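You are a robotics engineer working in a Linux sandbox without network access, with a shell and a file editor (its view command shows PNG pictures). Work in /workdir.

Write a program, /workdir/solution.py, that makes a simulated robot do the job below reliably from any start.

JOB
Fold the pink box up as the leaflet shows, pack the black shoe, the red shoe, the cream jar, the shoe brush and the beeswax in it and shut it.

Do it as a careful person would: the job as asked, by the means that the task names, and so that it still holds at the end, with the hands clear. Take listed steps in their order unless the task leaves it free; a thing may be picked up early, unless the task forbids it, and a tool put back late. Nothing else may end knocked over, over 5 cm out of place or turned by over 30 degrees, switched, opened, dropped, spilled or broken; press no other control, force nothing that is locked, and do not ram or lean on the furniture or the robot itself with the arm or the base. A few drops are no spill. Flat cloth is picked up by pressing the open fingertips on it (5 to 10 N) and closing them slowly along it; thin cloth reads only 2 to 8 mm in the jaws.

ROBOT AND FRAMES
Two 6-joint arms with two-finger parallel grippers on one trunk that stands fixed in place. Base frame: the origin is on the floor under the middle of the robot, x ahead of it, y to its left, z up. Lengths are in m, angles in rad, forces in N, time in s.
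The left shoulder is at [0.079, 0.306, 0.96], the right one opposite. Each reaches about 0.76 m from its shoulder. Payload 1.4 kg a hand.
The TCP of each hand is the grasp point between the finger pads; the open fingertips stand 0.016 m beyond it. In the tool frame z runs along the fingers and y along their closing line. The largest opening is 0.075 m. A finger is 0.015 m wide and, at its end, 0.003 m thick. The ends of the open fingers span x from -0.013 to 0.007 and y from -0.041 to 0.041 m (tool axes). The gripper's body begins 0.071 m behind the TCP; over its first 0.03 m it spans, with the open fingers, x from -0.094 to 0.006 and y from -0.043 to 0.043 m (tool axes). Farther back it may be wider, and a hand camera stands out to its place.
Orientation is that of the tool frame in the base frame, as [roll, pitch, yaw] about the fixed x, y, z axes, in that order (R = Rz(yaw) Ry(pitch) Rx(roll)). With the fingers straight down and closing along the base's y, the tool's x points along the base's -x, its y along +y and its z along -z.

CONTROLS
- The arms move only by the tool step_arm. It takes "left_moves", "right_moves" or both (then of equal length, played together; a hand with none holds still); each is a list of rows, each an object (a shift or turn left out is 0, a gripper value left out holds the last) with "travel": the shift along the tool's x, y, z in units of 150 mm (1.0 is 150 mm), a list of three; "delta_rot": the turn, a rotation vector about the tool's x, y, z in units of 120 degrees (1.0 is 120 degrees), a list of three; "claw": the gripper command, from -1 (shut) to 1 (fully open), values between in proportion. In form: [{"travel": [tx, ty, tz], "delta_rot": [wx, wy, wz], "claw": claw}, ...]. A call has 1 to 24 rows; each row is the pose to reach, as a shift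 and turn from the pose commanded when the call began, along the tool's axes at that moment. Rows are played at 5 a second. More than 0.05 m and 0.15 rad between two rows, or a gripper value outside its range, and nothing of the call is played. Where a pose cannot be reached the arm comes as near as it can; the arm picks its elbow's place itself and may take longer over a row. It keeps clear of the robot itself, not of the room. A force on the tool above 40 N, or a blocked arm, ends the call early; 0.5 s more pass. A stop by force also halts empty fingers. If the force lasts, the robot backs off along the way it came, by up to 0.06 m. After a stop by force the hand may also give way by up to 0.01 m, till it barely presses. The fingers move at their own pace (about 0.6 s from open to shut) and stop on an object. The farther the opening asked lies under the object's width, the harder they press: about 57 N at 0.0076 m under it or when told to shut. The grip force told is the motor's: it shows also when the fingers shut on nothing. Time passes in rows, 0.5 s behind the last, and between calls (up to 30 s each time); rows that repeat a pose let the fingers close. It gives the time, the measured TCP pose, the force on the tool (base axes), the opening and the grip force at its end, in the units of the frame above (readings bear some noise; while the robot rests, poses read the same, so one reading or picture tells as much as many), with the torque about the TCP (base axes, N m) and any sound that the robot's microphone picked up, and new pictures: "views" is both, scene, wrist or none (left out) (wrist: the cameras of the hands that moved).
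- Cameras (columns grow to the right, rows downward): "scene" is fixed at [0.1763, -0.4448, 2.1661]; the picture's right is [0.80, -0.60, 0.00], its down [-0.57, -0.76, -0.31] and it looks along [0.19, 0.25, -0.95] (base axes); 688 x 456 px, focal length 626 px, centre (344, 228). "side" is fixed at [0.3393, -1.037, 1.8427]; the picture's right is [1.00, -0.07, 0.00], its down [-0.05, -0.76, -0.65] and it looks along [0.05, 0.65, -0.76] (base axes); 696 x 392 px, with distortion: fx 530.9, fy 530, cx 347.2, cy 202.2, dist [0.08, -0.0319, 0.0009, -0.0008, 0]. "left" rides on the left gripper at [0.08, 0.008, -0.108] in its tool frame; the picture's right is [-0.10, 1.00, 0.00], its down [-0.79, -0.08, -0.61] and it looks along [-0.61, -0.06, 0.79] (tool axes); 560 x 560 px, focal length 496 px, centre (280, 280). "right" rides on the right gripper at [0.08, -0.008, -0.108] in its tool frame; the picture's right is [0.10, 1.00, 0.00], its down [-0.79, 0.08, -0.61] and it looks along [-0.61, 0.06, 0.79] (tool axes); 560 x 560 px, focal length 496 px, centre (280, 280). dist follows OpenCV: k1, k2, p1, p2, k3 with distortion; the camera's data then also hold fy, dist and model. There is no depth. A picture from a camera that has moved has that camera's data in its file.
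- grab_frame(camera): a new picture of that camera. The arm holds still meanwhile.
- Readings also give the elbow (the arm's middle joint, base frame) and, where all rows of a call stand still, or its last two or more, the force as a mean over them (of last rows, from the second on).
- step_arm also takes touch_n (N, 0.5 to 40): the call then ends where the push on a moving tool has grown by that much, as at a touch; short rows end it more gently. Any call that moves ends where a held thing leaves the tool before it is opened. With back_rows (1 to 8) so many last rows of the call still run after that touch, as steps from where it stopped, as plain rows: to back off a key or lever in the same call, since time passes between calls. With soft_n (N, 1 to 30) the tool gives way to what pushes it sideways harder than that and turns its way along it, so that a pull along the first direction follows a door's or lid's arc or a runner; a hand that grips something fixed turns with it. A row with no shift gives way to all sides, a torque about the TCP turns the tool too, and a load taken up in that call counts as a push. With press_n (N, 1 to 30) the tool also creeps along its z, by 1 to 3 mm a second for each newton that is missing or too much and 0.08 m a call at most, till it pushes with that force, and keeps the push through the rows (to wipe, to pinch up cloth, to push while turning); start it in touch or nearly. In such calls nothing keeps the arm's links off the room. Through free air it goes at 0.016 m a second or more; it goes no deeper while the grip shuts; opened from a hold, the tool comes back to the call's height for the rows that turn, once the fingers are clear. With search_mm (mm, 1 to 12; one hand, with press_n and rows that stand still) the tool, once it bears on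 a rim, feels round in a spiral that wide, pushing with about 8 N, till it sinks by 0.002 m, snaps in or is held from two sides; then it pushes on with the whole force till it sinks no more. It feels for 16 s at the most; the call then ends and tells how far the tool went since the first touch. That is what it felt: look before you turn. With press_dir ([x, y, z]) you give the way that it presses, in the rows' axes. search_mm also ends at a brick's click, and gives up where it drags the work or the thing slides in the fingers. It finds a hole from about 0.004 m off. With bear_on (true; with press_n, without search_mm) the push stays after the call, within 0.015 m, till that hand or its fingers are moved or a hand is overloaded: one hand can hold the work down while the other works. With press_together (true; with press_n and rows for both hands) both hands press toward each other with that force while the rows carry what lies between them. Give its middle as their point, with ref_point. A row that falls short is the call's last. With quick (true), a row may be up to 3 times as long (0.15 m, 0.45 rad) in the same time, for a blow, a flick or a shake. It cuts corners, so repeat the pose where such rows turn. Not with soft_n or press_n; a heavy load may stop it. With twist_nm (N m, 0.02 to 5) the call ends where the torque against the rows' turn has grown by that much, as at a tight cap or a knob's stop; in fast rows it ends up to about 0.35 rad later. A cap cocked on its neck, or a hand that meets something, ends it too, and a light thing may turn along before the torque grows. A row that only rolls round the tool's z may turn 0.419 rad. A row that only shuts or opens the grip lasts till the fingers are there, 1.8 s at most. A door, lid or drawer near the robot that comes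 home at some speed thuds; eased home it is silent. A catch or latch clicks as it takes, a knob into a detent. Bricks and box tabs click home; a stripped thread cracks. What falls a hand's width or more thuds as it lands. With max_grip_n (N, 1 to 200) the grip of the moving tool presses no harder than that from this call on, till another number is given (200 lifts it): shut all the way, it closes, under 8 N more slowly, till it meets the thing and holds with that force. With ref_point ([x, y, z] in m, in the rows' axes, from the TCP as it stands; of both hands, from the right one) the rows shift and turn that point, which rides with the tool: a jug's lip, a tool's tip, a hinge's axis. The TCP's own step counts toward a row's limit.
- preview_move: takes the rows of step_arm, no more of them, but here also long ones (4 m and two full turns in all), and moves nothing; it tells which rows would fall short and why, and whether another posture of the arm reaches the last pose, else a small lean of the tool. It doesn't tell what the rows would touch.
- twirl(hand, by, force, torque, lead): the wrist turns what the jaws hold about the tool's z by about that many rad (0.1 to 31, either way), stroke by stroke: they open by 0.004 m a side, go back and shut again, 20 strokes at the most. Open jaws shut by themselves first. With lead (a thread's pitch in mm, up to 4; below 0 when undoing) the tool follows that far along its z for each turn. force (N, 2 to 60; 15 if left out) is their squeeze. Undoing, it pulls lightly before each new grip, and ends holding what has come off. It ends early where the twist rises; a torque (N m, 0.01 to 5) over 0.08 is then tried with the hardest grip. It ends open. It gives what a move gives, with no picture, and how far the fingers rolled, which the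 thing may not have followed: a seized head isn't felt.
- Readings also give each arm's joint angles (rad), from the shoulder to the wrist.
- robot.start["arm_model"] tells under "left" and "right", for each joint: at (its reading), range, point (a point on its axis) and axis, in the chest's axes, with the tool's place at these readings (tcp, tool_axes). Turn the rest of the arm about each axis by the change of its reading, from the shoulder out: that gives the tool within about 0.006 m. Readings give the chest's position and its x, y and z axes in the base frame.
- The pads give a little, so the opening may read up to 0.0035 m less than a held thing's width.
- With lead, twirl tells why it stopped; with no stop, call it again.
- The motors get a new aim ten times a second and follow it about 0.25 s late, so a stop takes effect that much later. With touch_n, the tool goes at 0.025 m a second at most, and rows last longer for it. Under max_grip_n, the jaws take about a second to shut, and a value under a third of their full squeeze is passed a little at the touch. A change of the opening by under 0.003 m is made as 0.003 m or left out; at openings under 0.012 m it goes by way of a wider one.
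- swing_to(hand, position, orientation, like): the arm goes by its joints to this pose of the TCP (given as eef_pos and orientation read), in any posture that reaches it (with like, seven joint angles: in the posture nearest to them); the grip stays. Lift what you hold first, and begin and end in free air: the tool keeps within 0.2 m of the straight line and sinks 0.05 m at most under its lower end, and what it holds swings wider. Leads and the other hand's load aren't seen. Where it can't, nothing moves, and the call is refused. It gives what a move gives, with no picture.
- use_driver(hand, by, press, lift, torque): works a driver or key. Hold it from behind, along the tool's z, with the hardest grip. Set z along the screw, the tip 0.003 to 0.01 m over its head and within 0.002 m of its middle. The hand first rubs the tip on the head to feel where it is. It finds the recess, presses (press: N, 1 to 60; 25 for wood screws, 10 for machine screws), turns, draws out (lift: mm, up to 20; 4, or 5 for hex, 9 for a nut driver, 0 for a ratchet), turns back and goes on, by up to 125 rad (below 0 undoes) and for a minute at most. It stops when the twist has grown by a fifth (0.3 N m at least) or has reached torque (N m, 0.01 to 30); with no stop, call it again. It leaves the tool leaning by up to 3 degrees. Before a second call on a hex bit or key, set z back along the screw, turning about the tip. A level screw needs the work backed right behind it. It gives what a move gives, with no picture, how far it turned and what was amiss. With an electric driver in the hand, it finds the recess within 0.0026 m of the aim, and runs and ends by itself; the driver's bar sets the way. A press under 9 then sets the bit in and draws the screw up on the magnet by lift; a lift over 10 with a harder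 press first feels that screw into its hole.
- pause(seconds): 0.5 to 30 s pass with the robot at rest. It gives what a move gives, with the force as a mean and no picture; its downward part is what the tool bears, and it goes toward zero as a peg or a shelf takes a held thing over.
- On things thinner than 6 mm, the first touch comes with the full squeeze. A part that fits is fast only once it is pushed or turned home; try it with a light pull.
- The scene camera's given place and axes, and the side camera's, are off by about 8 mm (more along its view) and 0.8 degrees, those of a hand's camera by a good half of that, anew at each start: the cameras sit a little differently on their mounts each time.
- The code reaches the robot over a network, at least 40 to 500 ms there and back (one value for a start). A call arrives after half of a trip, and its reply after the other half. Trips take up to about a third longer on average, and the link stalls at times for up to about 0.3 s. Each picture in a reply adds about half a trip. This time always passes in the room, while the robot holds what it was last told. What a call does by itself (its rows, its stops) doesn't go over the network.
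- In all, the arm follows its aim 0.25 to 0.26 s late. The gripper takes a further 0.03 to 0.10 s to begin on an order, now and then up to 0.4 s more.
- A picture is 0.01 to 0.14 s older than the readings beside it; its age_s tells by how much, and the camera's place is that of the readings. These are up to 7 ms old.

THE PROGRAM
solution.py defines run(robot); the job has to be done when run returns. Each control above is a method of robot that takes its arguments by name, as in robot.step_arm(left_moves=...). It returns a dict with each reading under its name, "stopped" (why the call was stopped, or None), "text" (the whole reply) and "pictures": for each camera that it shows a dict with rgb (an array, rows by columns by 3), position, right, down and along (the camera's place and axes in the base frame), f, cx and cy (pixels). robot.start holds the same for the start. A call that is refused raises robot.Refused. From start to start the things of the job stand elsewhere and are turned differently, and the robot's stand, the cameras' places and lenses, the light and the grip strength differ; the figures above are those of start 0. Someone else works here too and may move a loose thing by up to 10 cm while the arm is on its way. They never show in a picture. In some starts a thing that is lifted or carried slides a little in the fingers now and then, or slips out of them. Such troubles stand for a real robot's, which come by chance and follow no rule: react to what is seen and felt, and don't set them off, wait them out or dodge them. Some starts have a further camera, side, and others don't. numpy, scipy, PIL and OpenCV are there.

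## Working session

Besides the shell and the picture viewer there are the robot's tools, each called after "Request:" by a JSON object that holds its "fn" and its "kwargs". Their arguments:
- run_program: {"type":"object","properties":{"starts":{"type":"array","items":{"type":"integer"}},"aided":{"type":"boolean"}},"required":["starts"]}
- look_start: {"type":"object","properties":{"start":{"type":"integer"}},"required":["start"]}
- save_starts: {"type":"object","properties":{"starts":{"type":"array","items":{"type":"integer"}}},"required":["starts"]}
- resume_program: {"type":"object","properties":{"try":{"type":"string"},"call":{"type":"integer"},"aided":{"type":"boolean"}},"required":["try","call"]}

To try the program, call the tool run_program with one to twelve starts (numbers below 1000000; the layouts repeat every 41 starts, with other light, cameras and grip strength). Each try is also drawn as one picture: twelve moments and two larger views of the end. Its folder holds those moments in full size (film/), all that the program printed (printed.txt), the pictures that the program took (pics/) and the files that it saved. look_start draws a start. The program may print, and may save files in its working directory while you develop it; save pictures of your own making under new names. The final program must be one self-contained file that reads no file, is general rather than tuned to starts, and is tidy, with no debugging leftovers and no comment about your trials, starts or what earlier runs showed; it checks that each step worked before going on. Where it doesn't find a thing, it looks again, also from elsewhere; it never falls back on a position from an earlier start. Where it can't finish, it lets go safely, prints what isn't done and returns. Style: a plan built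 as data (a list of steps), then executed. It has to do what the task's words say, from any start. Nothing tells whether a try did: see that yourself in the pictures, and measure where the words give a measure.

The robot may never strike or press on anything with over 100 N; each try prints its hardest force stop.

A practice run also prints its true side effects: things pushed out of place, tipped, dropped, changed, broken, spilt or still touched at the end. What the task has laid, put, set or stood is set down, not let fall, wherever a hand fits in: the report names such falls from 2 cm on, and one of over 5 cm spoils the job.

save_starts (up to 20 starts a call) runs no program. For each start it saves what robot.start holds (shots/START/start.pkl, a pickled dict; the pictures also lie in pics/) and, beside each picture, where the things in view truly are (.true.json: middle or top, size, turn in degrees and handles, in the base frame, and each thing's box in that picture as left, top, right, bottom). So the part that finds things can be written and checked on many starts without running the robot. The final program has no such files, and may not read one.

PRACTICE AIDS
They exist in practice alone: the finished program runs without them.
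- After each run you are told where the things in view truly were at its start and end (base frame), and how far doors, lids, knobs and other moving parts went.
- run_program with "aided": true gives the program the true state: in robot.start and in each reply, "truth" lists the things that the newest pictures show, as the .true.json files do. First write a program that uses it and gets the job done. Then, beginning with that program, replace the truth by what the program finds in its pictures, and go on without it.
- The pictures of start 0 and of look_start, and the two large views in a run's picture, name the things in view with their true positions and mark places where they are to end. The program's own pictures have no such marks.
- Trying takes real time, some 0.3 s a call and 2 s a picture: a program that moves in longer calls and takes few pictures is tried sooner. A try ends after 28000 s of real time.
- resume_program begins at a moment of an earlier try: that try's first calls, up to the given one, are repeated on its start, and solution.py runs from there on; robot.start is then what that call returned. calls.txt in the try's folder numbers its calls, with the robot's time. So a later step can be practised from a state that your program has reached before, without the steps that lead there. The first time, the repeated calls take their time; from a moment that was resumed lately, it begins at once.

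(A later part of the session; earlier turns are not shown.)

```bash
cd /workdir
grep -n "def \|class " old/src7/h_move.py; sed -n '/def slide/,/^def carry_ways/p' old/src7/h_move.py | head -70; cat y4.py | head -90; ls runs/085_start18; tail -30 runs/085_start18/printed.txt | cut -c1-170
```

```text
3:class Press:
8:    def __init__(self, arm, panel, spot, lean):
15:    def at(self, box, height=0.0, force=(0, 0, 0)):
20:    def travel(self, start, goal):
25:    def along(self, boxes, drag=DRAG):
30:def drag_of(presses, start, goal):
41:def glide(start, goal, count):
49:def slide_options(cell, goal, edge):
74:def slide(cell, goal, edge):
83:    def both(poses, step):
100:def route(start, stops, count):
104:def carry_options(cell, stops):
116:def carry(cell, *stops):
def slide_options(cell, goal, edge):
    boxes, obstacles = glide(cell.world.box(), goal, 4), raised(cell.world)
    sweeps = {hand: [] for hand in HANDS}
    for panel, spot in PRESS_SPOTS:
        if min(apply(box, (*spot, 0))[0] for box in boxes) < edge + 25:
            continue
        for hand, arm in cell.arms.items():
            options = [Press(arm, panel, spot, lean) for lean in (0, 15, 30)]
            options = [(Sweep(arm, [press.at(boxes[0], 60), *press.along(boxes), press.at(goal, 60)]), press)
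                       for press in options]
            sweep, press = max(options, key=lambda option: option[0].room - option[1].lean / 10)
            if sweep.room > 3 and (not len(obstacles) or hand_clearance(press.at(boxes[0]).tool, 0, obstacles) > 6):
                sweeps[hand].append((sweep, press))
    best = (-np.inf, None, None)
    for left, left_press in sweeps["left"]:
        for right, right_press in sweeps["right"]:
            apart = np.linalg.norm(np.subtract(left_press.spot, right_press.spot))
            cost = 150 * (drag_of((left_press, right_press), boxes[0], goal) - Press.DRAG) + max(250 - apart, 0) / 15
            score = min(left.room, right.room, 12) - cost
            if score > best[0]:
                score = min(score, between(left.balls, right.balls) - 10 - cost)
                best = max(best, (score, left_press, right_press), key=lambda option: option[0])
    return best


def slide(cell, goal, edge):
    world = cell.world
    score, *presses = slide_options(cell, goal, edge)
    start = world.box()
    drag = min(drag_of(presses, start, goal), 0.55)
    print("slide", score, drag, [(p.spot, p.lean) for p in presses])
    way = max(np.linalg.norm(apply(goal, (*press.spot, 0)) - apply(start, (*press.spot, 0))) for press in presses)
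    boxes = glide(start, goal, int(way / 9) + 3)

    def both(poses, step):
        return cell.play({press.arm: press.arm.rows(poses(press), step, 8) for press in presses})

    for press in presses:
        press.arm.swing(press.at(start, 60))
    both(lambda press: [press.at(start, 8)], 20)
    both(lambda press: [press.at(start), press.at(start, 0, (0, 0, -press.FORCE)), press.along(boxes, drag)[0]], 6)
    both(lambda press: press.along(boxes, drag)[1:], 45)
    print([(p.arm.tool() - p.arm.goal.tool)[:3, 3] for p in presses])
    both(lambda press: [press.at(goal, 0, (0, 0, -press.FORCE)), press.at(goal), press.at(goal, 60)], 12)
    park(cell)
    world.state[world.BOX] = *goal[:2, 3], bearing(*goal[:2, 0])
    world.doubt_box(30, 10)
    view = cell.look("scene")
    return world.see_box(view, world.search_box(view, 40, 20, grain=4), (4, 3, 2, 2))


def route(start, stops, count):
    return [start] + [box for a, b in zip([start] + stops, stops) for box in glide(a, b, count)[1:]]


def carry_options(cell, stops):
    world = cell.world
    boxes = route(world.box(), stops, 3)
    options = []
    for name in ("left side", "right side"):
        clamps = [Clamp(arm, crease_frame(world, name), sense, pitch, 23) for arm in cell.arms.values()
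                  for sense in (1, -1) for pitch in (-30, -15, 0, 15, 30)]
        for clamp in clamps:
            options.append((clamp, [clamp.carried(boxes[0], box, 14, back) for box in boxes for back in (45, 0)], abs(clamp.pitch) / 8))
    return options, None, ()


def carry(cell, *stops):
    world, stops, goal = cell.world, list(stops), stops[-1]
    score, clamp, _ = arrange(*carry_options(cell, stops))
def meet(roll, force):
    touch_table(roll, roll.beside(10), roll.beside(0, (0, -2)))
    roll.arm.move(roll.beside(0, (-3, -3), 0), roll.beside(0, (-force, -2), 0), step=6)
    roll.frame = shift(*np.clip(roll.miss()[:2], -10, 10)) @ roll.frame
    roll.arm.move(roll.beside(0, (-force, -2), 0), step=6)
def front(cell):
    score, roll, hold = arrange(*roll_options(cell)); note('roll', score, roll, hold); arm = roll.arm
    take_places(cell, roll, roll.beside(60), hold); frame = roll.frame
    meet(roll, 7)
    arm.move(*[roll.rising(a, 0) for a in (6, 12, 18, 20, 18, 12, 6)], roll.beside(4, (-2, 0), 0), roll.beside(4), step=4); show('rel', roll)
    roll.frame = frame
    meet(roll, 5); ov = 3
    arm.move(*[roll.rising(b, ov) for b in range(5, 46, 5)], step=5); show(45, roll)
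    assert roll.push()[0] < -1.5
    arm.move(*[roll.rising(b, ov, 20) for b in range(40, 9, -10)], roll.beside(6), step=10); show('back', roll); ov = 9
    arm.move(*[roll.rising(b, ov, 18, 40) for b in range(12, 61, 4)], step=8); show(60, roll)
    arm.move(*[roll.rising(b, ov, 18, 40) for b in range(65, 96, 5)], step=8); show(95, roll)
    for a in range(30, 91, 15): arm.move(*[roll.tipping(b, ov) for b in (a-10, a-5, a)], step=5); show(('tip', a), roll); assert np.linalg.norm(roll.push()) > 3
    cell.saved = (roll.frame, hold.frame); checkpoint(cell, 'tipped')
    sink(cell, roll, hold)
def sink(cell, roll, hold):
    arm = roll.arm
    for x, z, f in ((-30, 36, 8), (-30, 31, 10), (-28, 25, 10), (-26, 19, 9), (-23, 13, 7), (-23, 13, 10), (-23, 13, 13)):
        arm.move(roll.tip(x, z, (1.0, -f), 42, 0), step=4); show(('down', z), roll)
        if roll.place()[1] < 17: break
    for g in (26, 20, 14):
        arm.move(*[roll.tip(1.5 - g, 10, (0, 0), g, 0)] * 2, step=4); show(('gap', g), roll); print(arm.reading('grasp_force'))
    cell.saved = (roll.frame, hold.frame); checkpoint(cell, 'near')
    for n in (6, 12, 20, 6):
        arm.move(*[roll.tip(-8, 10, (0, -2), 0, 0)] * 8, step=4, max_grip_n=n); show(('pinch', n), roll); print(arm.reading('grasp_force'), arm.gap())
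    for f in (8, 14):
        arm.move(*[roll.tip(-8, 5, (0, -f), 0, 0)] * 2, step=4); show(('push', f), roll); print(arm.reading('grasp_force'))
    arm.move(*[roll.tip(-20, 12, gap=35, lean=0)]*3, roll.tip(-20, 70, gap=35, lean=0), max_grip_n=200, views='wrist'); show('rel', roll)
    cell.call('pause', seconds=5); show('rel', roll)
    leave_places(cell, roll, hold); cell.look('scene'); print(hinges()); checkpoint(cell, 'roll')
def run(robot):
    global hinges
    cell = begin(robot); DEV.strict = True; w = cell.world
    hinges = lambda: ' '.join('%s%.1f' % (v, DEV.truth[k]['now']) for k, v in SHORT.items() if k in DEV.seen and v in ('FW', 'WT', 'IW', 'FL', 'SL'))
    front(cell)
calls.txt
ck_front.pkl
film
film.png
pics
printed.txt
solution.py
view_311.pkl
view_313.pkl
view_339.pkl
  !! heard: click, click
0 22 {} F 17.3 g9.0 z10.5 FW90.2 WT80.1 IW100.4
0 0 {} F 16.9 g9.0 z12.6 FW90.2 WT80.1 IW100.4
28 0 {'max_grip_n': 200} F 0.1 g28.1 z10.0 FW89.4 WT79.4 IW99.4
  rel tip [-14.5  68.9] P [-0.1  0.1  0.3] g28 FW89.4 WT79.4 IW99.4
scene 0.85 [346.2   3.4  -0. ] SL88 SR88 FL83 FR85 BL89 BR89 FW90 WT82 IW98 | 344 1 z741 yaw0 t0 
CHECKPOINT front call 311 t652
== lid score 11 left {'sense': -1, 'along': 0, 'pitch': 0} (array([-0., 93.]), [0.0, 0.5, -0.87])
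  down tip [165.2  -1.5] P [ 0.1  0.2 -2. ] g75 BW0.0 LID0.0 FLAP0.3
  push tip [157.8  -1.3] P [-5.5 -0.1 -2.3] g75 BW0.0 LID0.0 FLAP0.3
  anch tip [160.3  -1.1] P [-6.  -0.  -2.3] g75 BW0.0 LID0.1 FLAP0.3
  8 tip [159.3  19.1] P [-6.2 -0.2  1.2] g75 BW-0.0 LID7.2 FLAP0.3
  16 tip [155.2  41.1] P [-6.1 -0.3  0.9] g75 BW0.0 LID14.9 FLAP2.1
  24 tip [147.9  62.6] P [-5.1 -0.1  0.4] g75 BW0.0 LID22.7 FLAP2.2
  28 tip [128.7  72.6] P [-1.4 -0.4  0.1] g75 BW-0.1 LID3.6 FLAP1.1
  32 tip [119.7  81.7] P [-0.2 -0.1  0.7] g75 BW-0.1 LID3.6 FLAP1.1
  36 tip [114.4  91.3] P [-0.  -0.2  0.5] g75 BW-0.1 LID3.6 FLAP1.1
  back tip [166.6  58.3] P [-0.1 -0.2 -0.1] g75 BW-0.1 LID3.5 FLAP0.7
== lid score 22 left {'sense': -1, 'along': -80, 'pitch': 0} (array([-50., -20.]), [0.0, 0.0, -1.0])
  met tip [200.4   7.9] P [-2.2  0.  -0.5] g0 BW-0.0 LID3.4 FLAP0.6
  30 tip [162.3  84.5] P [-0.3  0.1  0.8] g0 BW0.0 LID3.4 FLAP0.6
Traceback (most recent call last):
  File "solution.py", line 1380, in run
    arm.move(s.beside(20), s.beside(8), s.beside(8, (-3, 0), 0), step=8); show('met', s); arm.move(*[s.along_arc(a, 0, 9, 5) for a in range(7, 31, 3)], step=8); show(30, 
                                                                                                                                                                          
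AssertionError
```

```bash
cd /workdir && sed -n 1,48p old/src7/h_move.py; grep -n -B3 -A22 "0, 22\|(0, 22" runs/085_start18/solution.py | tail -45 | cut -c1-220; head -14 runs/085_start18/printed.txt | cut -c1-150; grep -h "clamped\|over " runs/0{65,72,89,90}_start18/printed.txt | cut -c1-110 | head -20
```

```text
# ---------------------------------------------------------------- sliding the blank

class Press:
    """Shut fingertips that press on a spot of a panel and take the blank along. The panel drags at its corners."""

    FORCE, DRAG = 9.0, 0.38

    def __init__(self, arm, panel, spot, lean):
        self.arm, self.spot, self.lean = arm, spot, lean
        low, high = SLABS[panel].min(0), SLABS[panel].max(0)
        u, v = (spot - low[:2]) / (high - low)[:2]
        self.corners = [(x, y, 0) for x in (low[0], high[0]) for y in (low[1], high[1])]
        self.shares = np.outer((1 - u, u), (1 - v, v)).ravel()

    def at(self, box, height=0.0, force=(0, 0, 0)):
        point = apply(box, (*self.spot, CARD + height))
        end = np.array([-FINGER_END * np.sign(self.lean), 0, TIP])
        return Pose(shift(*point) @ upright(self.arm.hand, point, self.lean) @ shift(*-end), 0.0, force, end)

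    def travel(self, start, goal):
        """How far the fingertips go, and how far the panel's corners do."""
        ways = np.linalg.norm(apply(goal - start, [(*self.spot, 0)] + self.corners), axis=1)
        return np.array([ways[0], ways[1:] @ self.shares])

    def along(self, boxes, drag=DRAG):
        ways = unit(np.gradient([apply(box, (*self.spot, 0)) for box in boxes], axis=0))
        return [self.at(box, 0, self.FORCE * (drag * way - (0, 0, 1))) for box, way in zip(boxes, ways)]


def drag_of(presses, start, goal):
    tips, corners = sum(press.travel(start, goal) for press in presses)
    return Press.DRAG * corners / tips


PRESS_SPOTS = [(panel, (sign * x, y)) for sign, end in ((-1, "left "), (1, "right ")) for panel, x, y in (
    ("inner wall", 100, -140), ("inner wall", 55, -140), ("front wall", 105, -91), (end + "front ear", 142, -94),
    (end + "back ear", 142, 88), ("back wall", 105, 88), ("back wall", 55, 88), (end + "wing", 133, 175),
    ("lid", 95, 130), ("lid", 95, 215), ("lid", 30, 215), ("lid flap", 85, 252), ("lid flap", 30, 252))]


def glide(start, goal, count):
    """The blank's poses on the way, its middle going straight."""
    middle = shift(y=50)
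    a, b = start @ middle, goal @ middle
    turn = turn_of(inverse(a) @ b)[2]
    return [shift(*(b - a)[:3, 3] * share) @ a @ rz(turn * share) @ inverse(middle) for share in np.linspace(0, 1, count)]


1339-        x, z = self.WIDTH * cos(angle) + CARD / 2 * sin(angle), self.WIDTH * sin(angle) - CARD / 2 * cos(angle)
1340-        return self.at(x, z - overlap, self.LEAN + max(angle - 60, 0) * 0.5, self.GAP, (-inward, lift))
1341-class Lid1(LidStroke):
1342-    WIDTH, SPRING = 160.6, 15
1343-    def outline(self): return [self.beside(60), self.along_arc(0, 0, 0, 7), self.along_arc(30, 0, 0, 7)]
1344-class Lid2(LidStroke):
1345-    WIDTH, SPRING, GAP, LEAN = 201.5, 24, 0.0, 15.0
1346-    def at(self, x, z, *a): return Finger.at(self, x + 2, z, *a)
1347-    def outline(self): return [self.beside(60), self.along_arc(0, 0, 0, 7)] + [self.along_arc(a, 5, 9, 5) for a in (30, 60, 80, 105)]
1348-def lid_options(cell, kind, name, spots, force):
1349-    frame = crease_frame(cell.world, name)
1350-    strokes = [kind(arm, frame, sense, pitch, al) for arm in cell.arms.values() for sense in (1, -1) for pitch in (-30, -15, 0, 15) for al in ((0,) if kind is Lid1 else (-80, 0, 80))]
1351-    return ([(s, s.outline(), abs(s.pitch) / 8) for s in strokes], holds(cell, spots, (70, 90, 110), force), raised(cell.world, "lid", "lid flap", "left wing", "right wing"))
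1352-def run(robot):
1353-    global hinges
1354-    cell = begin(robot); DEV.strict = True; w = cell.world
1355-    hinges = lambda: ' '.join('%s%.1f' % (v, DEV.truth[k]['now']) for k, v in SHORT.items() if k in DEV.seen and v in ('FW', 'WT', 'IW'))
1356-    arm = cell.arms['right']; roll = Roll(arm, cell.saved[0], 1, 0)
1357-    def go(g, f=0, z=10, n=4, **o):
1358-        arm.move(*[roll.tip(-4.5 - max(g - 9, 0) / 2, z, (0, -f), g, 0)] * n, step=4, **o); print(g, f, o, 'F', arm.reading('grasp_force'), 'g%.1f' % arm.gap(), 'z%.1f' % roll.place()[1], hinges())
1359-    go(0)
1360-    for n in (16, 19, 13, 16, 21):
1361:        go(20, z=13); go(0, z=13, n=8, max_grip_n=n); go(0, 22, 5)
1362-        if 'click' in cell.readings['text']: break
1363-    go(0, 0, 6, n=1); go(28, 0, 8, max_grip_n=200)
1364-    arm.move(roll.tip(-15, 70, gap=28, lean=0)); show('rel', roll)
1365-    assert now('wall top') > 76
1366-    left = cell.arms['left']; g = left.goal; left.move(Pose(g.tool), step=8); left.move(Pose(shift(z=65) @ g.tool))
1367-    park(cell)
1368-    for n, a in (('front wall', 90), ('wall top', 82), ('inner wall', 98)): w.set_angle(n, a, 0.05)
1369-    scene(cell); checkpoint(cell, 'front')
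1370-    hinges = lambda: ' '.join('%s%.1f' % (v, DEV.truth[k]['now']) for k, v in SHORT.items() if k in DEV.seen and v in ('BW', 'LID', 'FLAP'))
1371-    score, s, hold = arrange(*lid_options(cell, Lid1, 'lid', [(x, 93) for x in (-25, 0, 25)], (0, 2, -18))); note('lid', score, s, hold); arm = s.arm
1372-    take_places(cell, s, s.beside(60), hold)
1373-    meet_edge(s, 6)
1374-    for a in (8, 16, 24, 28, 32, 36):
1375-        arm.move(s.along_arc(a - 2, 0, 0, 6), s.along_arc(a, 0, 0, 6), step=5); show(a, s)
1376-    arm.move(*[s.along_arc(a, 9, 0, 6) for a in range(34, 3, -2)], s.beside(10), s.beside(60), step=8); show('back', s)
1377-    leave_places(cell, s, hold); w.set_angle('lid', 9, 4)
1378-    score, s, hold = arrange(*lid_options(cell, Lid2, 'back wall', [(x, y) for x in (-50, 0, 50) for y in (-40, -20)], (0, 1, -10))); note('lid', score, s, hold); arm = s.arm
1379-    take_places(cell, s, s.beside(60), hold)
1380-    arm.move(s.beside(20), s.beside(8), s.beside(8, (-3, 0), 0), step=8); show('met', s); arm.move(*[s.along_arc(a, 0, 9, 5) for a in range(7, 31, 3)], step=8); show(30, s); assert s.push()[0] < -1
1381-    for b in (45, 60, 75, 90, 105): arm.move(*[s.along_arc(a, 7, 9, 5) for a in range(b - 12, b + 1, 3)], step=12); show(b, s)
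1382-    cell.call('pause', seconds=5)
1383-    arm.move(*[s.along_arc(a, 58, 9, 5) for a in range(95, 44, -5)], step=20); show('back', s)
0 0 {} F 46.1 g8.4 z11.2 FW90.0 WT68.6 IW111.4
20 0 {} F 2.0 g18.8 z14.1 FW88.1 WT74.0 IW88.5
0 0 {'max_grip_n': 16} F 13.1 g14.5 z13.5 FW89.0 WT75.0 IW94.2
0 22 {} F 13.2 g14.8 z10.2 FW88.9 WT74.7 IW95.1
20 0 {} F 2.1 g18.8 z12.3 FW88.2 WT74.2 IW89.6
0 0 {'max_grip_n': 19} F 14.7 g13.0 z11.7 FW89.4 WT71.3 IW101.2
0 22 {} F 35.1 g8.7 z9.6 FW90.0 WT70.7 IW109.5
20 0 {} F 0.0 g19.7 z13.0 FW89.7 WT69.9 IW108.1
0 0 {'max_grip_n': 13} F 16.4 g9.0 z13.7 FW89.9 WT70.4 IW109.7
  !! heard: click, click
0 22 {} F 17.3 g9.0 z10.5 FW90.2 WT80.1 IW100.4
0 0 {} F 16.9 g9.0 z12.6 FW90.2 WT80.1 IW100.4
28 0 {'max_grip_n': 200} F 0.1 g28.1 z10.0 FW89.4 WT79.4 IW99.4
  rel tip [-14.5  68.9] P [-0.1  0.1  0.3] g28 FW89.4 WT79.4 IW99.4
  clamped tip [-2.6 20.1] P [ 1.   0.3 -1.6] g2 SR73 FR1
  over tip [-20.6  12.6] P [ 3.7 -0.7 -4.4] g2 SR142 FR-13 BR-13
  over miss [-13.3 -13.9  -5.7] P [-0.6  1.3  0.9] g0 SL93 SR82 FL4 FR-1 BR-1 IW1
  over miss [33.  11.   8.7] P [-4.  -0.1  0.8] g0 SL83 SR99 FL2 FR14 BL-4 IW1
  over miss [-15.3 -14.3  -2.4] P [ 1.5 -0.4 -0.5] g0 SL102 SR82 FR-1 BL2 BR-1
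  over miss [-1.2 22.1  3.7] P [ 1.  -3.6 -1.6] g0 SL83 SR98 FL1 BR14 FW1
   over SL144 FL-18 BL-19
   over SR143 FR-15 BR-16
   over SL85 FL153 BL-7 BR-4 FW1 BW-5 LID4
   over SR87 FR147 BL-7 BR-4 FW1
   over SL86 SR84 FL90 FR86 BL151 FW-5 WT1 IW2 BW1
   over SL85 SR86 FL90 FR86 BR146
  clamped miss [-0.7 -0.2 -0.9] P [ 0.  -0.1  0.7] g9 BW41
  clamped miss [-2.7  0.6  1.2] P [ 0.7  0.8 -1.5] g2 LID2 WL49 FLAP1
  over miss [ 0.6  0.9 -0.4] P [ 0.2 -0.1  0.2] g2 BW31 LID-0 WL142 FLAP1
  clamped miss [-4.6 -1.1  1.4] P [ 0.8 -0.7 -2.1] g2 LID-0 WR50 FLAP1
  over miss [ 0.2  1.6 -0.3] P [ 0.2 -0.7  0.6] g2 LID-1 WR143 FLAP1
  clamped miss [-0.5 -1.1 -0.4] P [0.  0.2 0.3] g2 BW32 WR84
  clamped miss [-1.4 -1.   0.4] P [ 0.2  0.1 -0.1] g2 BW33 LID-0 WR84
  clamped miss [1.9 1.2 5.1] P [ 0.7  1.2 -2.2] g2 LID1 FLAP21
```

```bash
cd /workdir && cp -r src old/src9 && python3 - <<'EOF'
import re
def sub(f,a,b,n=1):
    s=open(f).read(); assert a in s,(f,a); open(f,'w').write(s.replace(a,b) if n==0 else s.replace(a,b,n))
def between_(f,a,b,new):
    s=open(f).read(); i=s.index(a); j=s.index(b,i) if b else len(s); open(f,'w').write(s[:i]+new+s[j:])

# ---- geometry
sub('src/a_geom.py','''def grid(*axes):''','''def box_at(x, y, yaw):
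    return shift(x, y, TABLE) @ rz(yaw)


def place_of(pose):
    return np.array([*pose[:2, 3], bearing(*pose[:2, 0])])


def apart(this, that, period=360):
    """How far two things on the table are from each other, in mm and in degrees."""
    step = place_of(this) - place_of(that)
    return np.array([length(step[:2]), abs(wrap(step[2], period))])


def grid(*axes):''')
sub('src/a_geom.py','NOTHING = np.zeros((0, 3))','ENDS = ("left", "right")\nNOTHING = np.zeros((0, 3))')
sub('src/b_box.py','''    return points[points[:, 2] > lowest]
''','''    return points[points[:, 2] > lowest]


def thing_points(name):
    long, wide, high = THINGS[name]
    points = grid(np.linspace(-long / 2, long / 2, long // 9), np.linspace(-wide / 2, wide / 2, wide // 9), (2, high / 2, high))
    return points[length(points[:, :2]) < long / 2 + 2] if long == wide else points

''')
# ---- arms
between_('src/c_arm.py','class Cell:',None,'''class Cell:
    """The robot, its latest readings and what is known of its surroundings."""

    def __init__(self, robot):
        self.robot, self.readings = robot, robot.start
        self.world = World()
        self.near_edge, self.left_edge = 0.0, 1000.0
        self.fixtures, self.things, self.packed = NOTHING, {}, {}
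        self.clicks, self.setbacks = 0, []
        self.arms = {hand: Arm(self, hand) for hand in HANDS}

    def inside_table(self, points):
        return np.minimum(points[..., 0] - self.near_edge, self.left_edge - points[..., 1])

    def obstacles(self, without=None, box=None):
        """Points on all that stands on the table, with the box where it is or at another pose."""
        box = self.world.box() if box is None else box
        poses = {**self.things, **{name: box @ pose for name, pose in self.packed.items()}}
        return np.concatenate([self.fixtures, apply(box, surface(self.world.angles()))]
                              + [apply(pose, thing_points(name)) for name, pose in poses.items() if name != without])

    def call(self, name, **arguments):
        reply = getattr(self.robot, name)(**arguments)
        if "left_eef_pos" in reply:
            self.readings = reply
        self.clicks += sum(line.count("click") for line in reply["text"].splitlines() if line.startswith("heard"))
        return reply

    def move(self, ways, step=25.0, turn=6.0, holding=False, **options):
        """Move one arm, or both in step, through poses. A slip from the jaws is a fault only while holding."""
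        rows = {arm: [arm.goal] for arm in ways}
        for poses in zip(*ways.values()):
            ends = {arm: Pose(pose.tool, rows[arm][-1].gap if pose.gap is None else pose.gap, pose.force, pose.at)
                    for arm, pose in zip(ways, poses)}
            count = max(arm.row_count(rows[arm][-1], end, step, turn) for arm, end in ends.items())
            for arm, end in ends.items():
                rows[arm] += [rows[arm][-1].toward(end, (i + 1) / count) for i in range(count)]
        count = len(next(iter(rows.values())))
        for first in range(1, count, 24):
            kept = {arm: arm.goal for arm in self.arms.values()}
            reply = self.call("step_arm", **{f"{arm.hand}_moves": arm.encode(way[first:first + 24]) for arm, way in rows.items()}, **options)
            if reply["stopped"] or "out of reach" in reply["text"]:
                for arm in self.arms.values():
                    arm.resume()
                row = re.search(r"stopped in row (\\d+)", reply["text"])
                if holding or not row or "left the tool" not in (reply["stopped"] or ""):
                    raise Stuck(f"a move was cut short ({reply['stopped'] or 'out of reach'})")
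                rest = first + int(row[1]) - 1
                return self.move({arm: rows.get(arm, [goal] * count)[rest:] for arm, goal in kept.items()}, step, turn, **options)

    def look(self, camera):
        picture = self.call("grab_frame", camera=camera)["pictures"][camera]
        return View(camera, picture, self.arms.get(camera))


''')
sub('src/c_arm.py','''        return self.cell.move({self: poses}, **options)''','''        self.cell.move({self: poses}, **options)''')
sub('src/c_arm.py','''        self.cell, self.hand = cell, hand
''','''        self.cell, self.hand, self.load = cell, hand, None
''')
# ---- seeing
sub('src/d_see.py','''        x, y, yaw = (self.state if state is None else state)[self.BOX]
        return shift(x, y, TABLE) @ rz(yaw)''','''        return box_at(*(self.state if state is None else state)[self.BOX])''')
sub('src/d_see.py','''    def _reset(self''','''    def set_box(self, box, shift_by, turn_by):
        self.state[self.BOX] = place_of(box)
        self.doubt_box(shift_by, turn_by)

    def _reset(self''')
sub('src/d_see.py','''    def search_box(self''','''    def search_angles(self, view):
        """Give the creases that are much in doubt the angles with which the box covers the picture's pink best."""
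        loose = [i for i in self.ANGLE.values() if self.covariance[i, i] > 8 ** 2]
        to_camera, state = inverse(self.camera(view)), self.state.copy()

        def suits(angles):
            state[loose] = angles
            covered = np.zeros(view.pink.shape, np.uint8)
            for name, pose in self.panels(state).items():
                cv2.fillConvexPoly(covered, view.hull(apply(to_camera @ pose, SLABS[name])), 1)
            return view.card_votes[covered > 0].sum() - 4 * (np.square(angles - self.state[loose]) / self.covariance[loose, loose]).sum()

        if loose:
            self._reset(loose, max(grid(*[np.arange(0, 96, 3 * len(loose))] * len(loose)), key=suits), 5)

    def search_box(self''')
sub('src/d_see.py','''        vote = cv2.GaussianBlur(np.where(view.clear, np.clip(2 * view.pink - 1, -1, 1), 0).astype(np.float32), (0, 0), 1.5)
''','')
sub('src/d_see.py','sample(vote, view.pixels(seen), order=0)','sample(view.card_votes, view.pixels(seen), order=0)')
sub('src/d_see.py','''    @functools.cached_property
    def tints''','''    @functools.cached_property
    def card_votes(self):
        return cv2.GaussianBlur(np.where(self.clear, np.clip(2 * self.pink - 1, -1, 1), 0).astype(np.float32), (0, 0), 1.5)

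    @functools.cached_property
    def tints''')
sub('src/d_things.py','SURE = 0.42                 # a match that is good enough','SURE = {"black shoe": 0.46, "red shoe": 0.4, "cream jar": 0.38, "shoe brush": 0.62, "beeswax": 0.58}     # matches good enough')
sub('src/d_things.py','for z in (25, 55)]','for z in (2, 28, 55)]')

between_('src/e_start.py','def park(',None,'''def park(cell, *hands, back=0):
    """Take hands out of the way and out of the scene camera's view."""
    for hand in hands or HANDS:
        arm, place = cell.arms[hand], (200 - 140 * back, (560 + 40 * back) * SIDE[hand], 990)
        if length(arm.goal.tool[:3, 3] - place) > 30 or arm.goal.gap < OPEN - 3:
            travel(arm, Pose(shift(*place) @ upright(hand, place), OPEN))


def back_off(arm):
    """Set down what the hand holds, let go, and draw the fingers out of whatever they are in."""
    arm.resume()
    if arm.load is not None and arm.gap() > 8:
        drop = apply(arm.goal.tool, arm.load)[:, 2].min() - TABLE
        for _ in range(int(drop / 8) + 1):
            arm.move(Pose(shift(z=-8) @ arm.goal.tool, 0.0))
            if arm.push()[2] < -3:
                break
    arm.load, gap = None, min(arm.gap() + 14, OPEN)
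    if arm.goal.tool[2, 3] < TABLE + 200:
        arm.move(*[Pose(arm.goal.tool, gap)] * 3, max_grip_n=200)
        back = arm.goal.tool @ shift(z=-30)
        arm.move(Pose(back), Pose(shift(z=35) @ back), step=10)


def withdraw(cell):
    """Free both hands and park them, as far as that can be done."""
    steps = [functools.partial(back_off, arm) for arm in cell.arms.values()]
    for step in steps + [functools.partial(park, cell, hand) for hand in HANDS * 2]:
        with contextlib.suppress(Stuck, cell.robot.Refused):
            step()


def find_box(world, view):
    """Bring the box's place up to date from a picture of the whole table, also if it has been moved."""
    angles = world.state.copy(), world.covariance.copy()
    for reach, turn, grain in ((0, 0, 0), (40, 16, 6), (140, 56, 10), (260, 180, 16)):
        world.state, world.covariance = angles[0].copy(), angles[1].copy()
        world.doubt_box(4, 1.5)
        if reach:
            state = world.search_box(view, 16, 6, world.search_box(view, reach, turn, grain=grain), grain=4)
            world.set_box(world.box(state), 20, 8)
        world.search_angles(view)
        if world.see_box(view, None, (5, 4, 3, 2, 2)) > 0.6:
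            return
    world.state, world.covariance = angles
    raise Stuck("the box cannot be made out")


def find_thing(cell, view, name):
    """Look for a loose thing where it was, and then all over the table."""
    tiles = grid(np.arange(cell.near_edge + 90, 800, 180), np.arange(cell.left_edge - 90, -720, -180))
    for centres, reach in [([cell.things[name][:2, 3]], 20)] * (name in cell.things) + [(tiles, 94)]:
        score, pose = see_thing(view, cell.world, name, centres, reach)
        if score > SURE[name]:
            cell.things[name] = pose
            return True
    return False


def survey(cell, surroundings=False):
    """With the hands parked, see where the box and the loose things are, and if wanted all else."""
    world = cell.world
    park(cell)
    view = cell.look("scene")
    find_box(world, view)
    if surroundings:
        cell.near_edge, cell.left_edge = see_table(view, world)
    missing = [name for name in THINGS if name not in cell.packed and not find_thing(cell, view, name)]
    if surroundings:
        leaflet, match = see_leaflet(view, world)
        if match < 0.6:
            raise Stuck("the leaflet cannot be made out")
        cell.fixtures = apply(leaflet, LEAFLET)
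        cell.fixtures = np.r_[cell.fixtures, see_bystanders(view, world, cell.obstacles())]
    if any(name not in cell.things for name in missing):
        park(cell, back=1)
        view = cell.look("scene")
        missing = [name for name in missing if not find_thing(cell, view, name)]
    print("  survey", world.state[:3], "|", truebox(), hinges(), "missing", missing, thing_errors(cell))  #D


def calibration_views(cell, hand, count):
    """Poses as unlike each other as can be from which the hand's camera sees the blank's rim."""
    arm, box, random = cell.arms[hand], cell.world.box(), np.random.default_rng(len(cell.setbacks))
    corners = apply(box, [(x, y, 0) for x in (-135, 135) for y in (-125, 110, 230)])
    poses = stack([Pose(aimed(upright(hand, target, *random.uniform((-10, -35, -100), (35, 35, 100))), target,
                              random.uniform(250, 330)), OPEN) for target in random.choice(corners, 1500)])
    x, y, z = poses.point().T
    poses = poses[(x > 250) & (x < 500) & (y * SIDE[hand] > -130) & (np.minimum(z, apply(poses.tool, EYE)[:, 2]) > TABLE + 100)]
    poses = poses[sweep(arm, poses, cell.fixtures, spare=-30)[0] > 15]
    joints = arm.plan(poses)[0] * (2, 2, 2, 1.5, 1.5, 0.7)
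    chosen = [np.linalg.norm(joints - joints.mean(0), axis=1).argmin()]
    while len(chosen) < count:
        chosen.append(np.linalg.norm(joints[:, None] - joints[chosen], axis=2).min(1).argmax())
    return [poses[i] for i in chosen]


def calibrate(cell, hand, wanted=7):
    """Learn where an arm's fingers truly are from pictures of them and of the flat blank, which must lie still."""
    arm, world = cell.arms[hand], cell.world
    before, fingers, matched = copy.deepcopy(world), False, 0
    for pose in calibration_views(cell, hand, 2 * wanted):
        try:
            travel(arm, pose)
        except cell.robot.Refused:
            continue
        view = cell.look(hand)
        fingers = fingers or world.see_fingers(view)
        if matched < 2:
            matched += world.see_box(view, world.search_box(view, 48, 8), (30, 20, 14, 8, 5, 3, 3)) > 0.6
        else:
            matched += world.see_box(view) > 0.6
        if fingers and matched >= wanted:
            break
    park(cell, hand)
    after, view = copy.deepcopy(before), cell.look("scene")
    find_box(after, view)
    if not fingers or matched < wanted or (apart(after.box(), before.box()) > (3, 1)).any():
        cell.world = after
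        raise Stuck(f"the {hand} arm's calibration did not come out")
    world.see_box(view, None, (4, 3, 2, 2))
    arm.calibrated = True


''')
sub('src/c_arm.py','self.cell, self.hand, self.load = cell, hand, None','self.cell, self.hand, self.calibrated, self.load = cell, hand, False, None')
sub('src/a_geom.py','import copy\n','import contextlib\nimport copy\n')
sub('src/e_start.py','''def travel(arm, pose, load=NOTHING):
    """Go to a pose, high enough to pass over all that stands on the table, also with a load's points in the hand."""''','''def travel(arm, pose):
    """Go to a pose, high enough for the hand and its load to pass over all that stands on the table."""''')
sub('src/e_start.py','''        if len(load):
            room = np.minimum(room, cKDTree(obstacles).query(apply(way, load))[0].min(1))''','''        if arm.load is not None:
            room = np.minimum(room, cKDTree(obstacles).query(apply(way, arm.load))[0].min(1))''')
sub('src/e_start.py','''    if len(load):
        return arm.move''','''    if arm.load is not None:
        return arm.move''')
sub('src/e_start.py','finding the blank and calibrating the arms','getting about, looking round and calibrating')
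sub('src/d_see.py','''        self.state, self.covariance = np.zeros(len(spread)), np.diag(np.square(spread))
''','''        self.state, self.covariance = np.zeros(len(spread)), np.diag(np.square(spread))
        self.state[0] = 400.0
''')
# ---- planning
sub('src/f_plan.py','''             np.where(tips[..., 2] < TABLE + 5, arm.cell.inside_table(tips), ENOUGH).min(-1),''','''             np.where((tips[..., 2] < TABLE + 12) | (poses.force[..., 2:] < -6), arm.cell.inside_table(tips), ENOUGH).min(-1),''')
sub('src/f_plan.py','''        room, points = np.minimum(room, hand_bottom(poses.tool, poses.gap).min(1)), np.r_[stages[0], stages[-2]]
''','''        room, self.body = np.minimum(room, hand_bottom(poses.tool, poses.gap).min(1)), np.r_[stages[0], stages[-2]]
''')
sub('src/f_plan.py','points[points[:, 2] > 70][::3]','self.body[self.body[:, 2] > 70][::3]')
sub('src/f_plan.py','def arrange(cell, box, work, help=None, obstacles=NOTHING, best=-np.inf):','def arrange(cell, box, work, help, best=0.0):')
sub('src/f_plan.py','    best = (best, None, None)\n','    best, obstacles = (best, None, None), cell.fixtures\n')
sub('src/f_plan.py','apart = np.minimum(between','spare = np.minimum(between')
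sub('src/f_plan.py','apart - way.cost','spare - way.cost')
sub('src/f_plan.py','''    def miss(self):''','''    def follow(self, before, after):
        """Go along with the box when it turns out to be a little elsewhere."""
        self.frame = after @ inverse(before) @ self.frame

    def miss(self):''')
EOF
```

```text
(no output)
```

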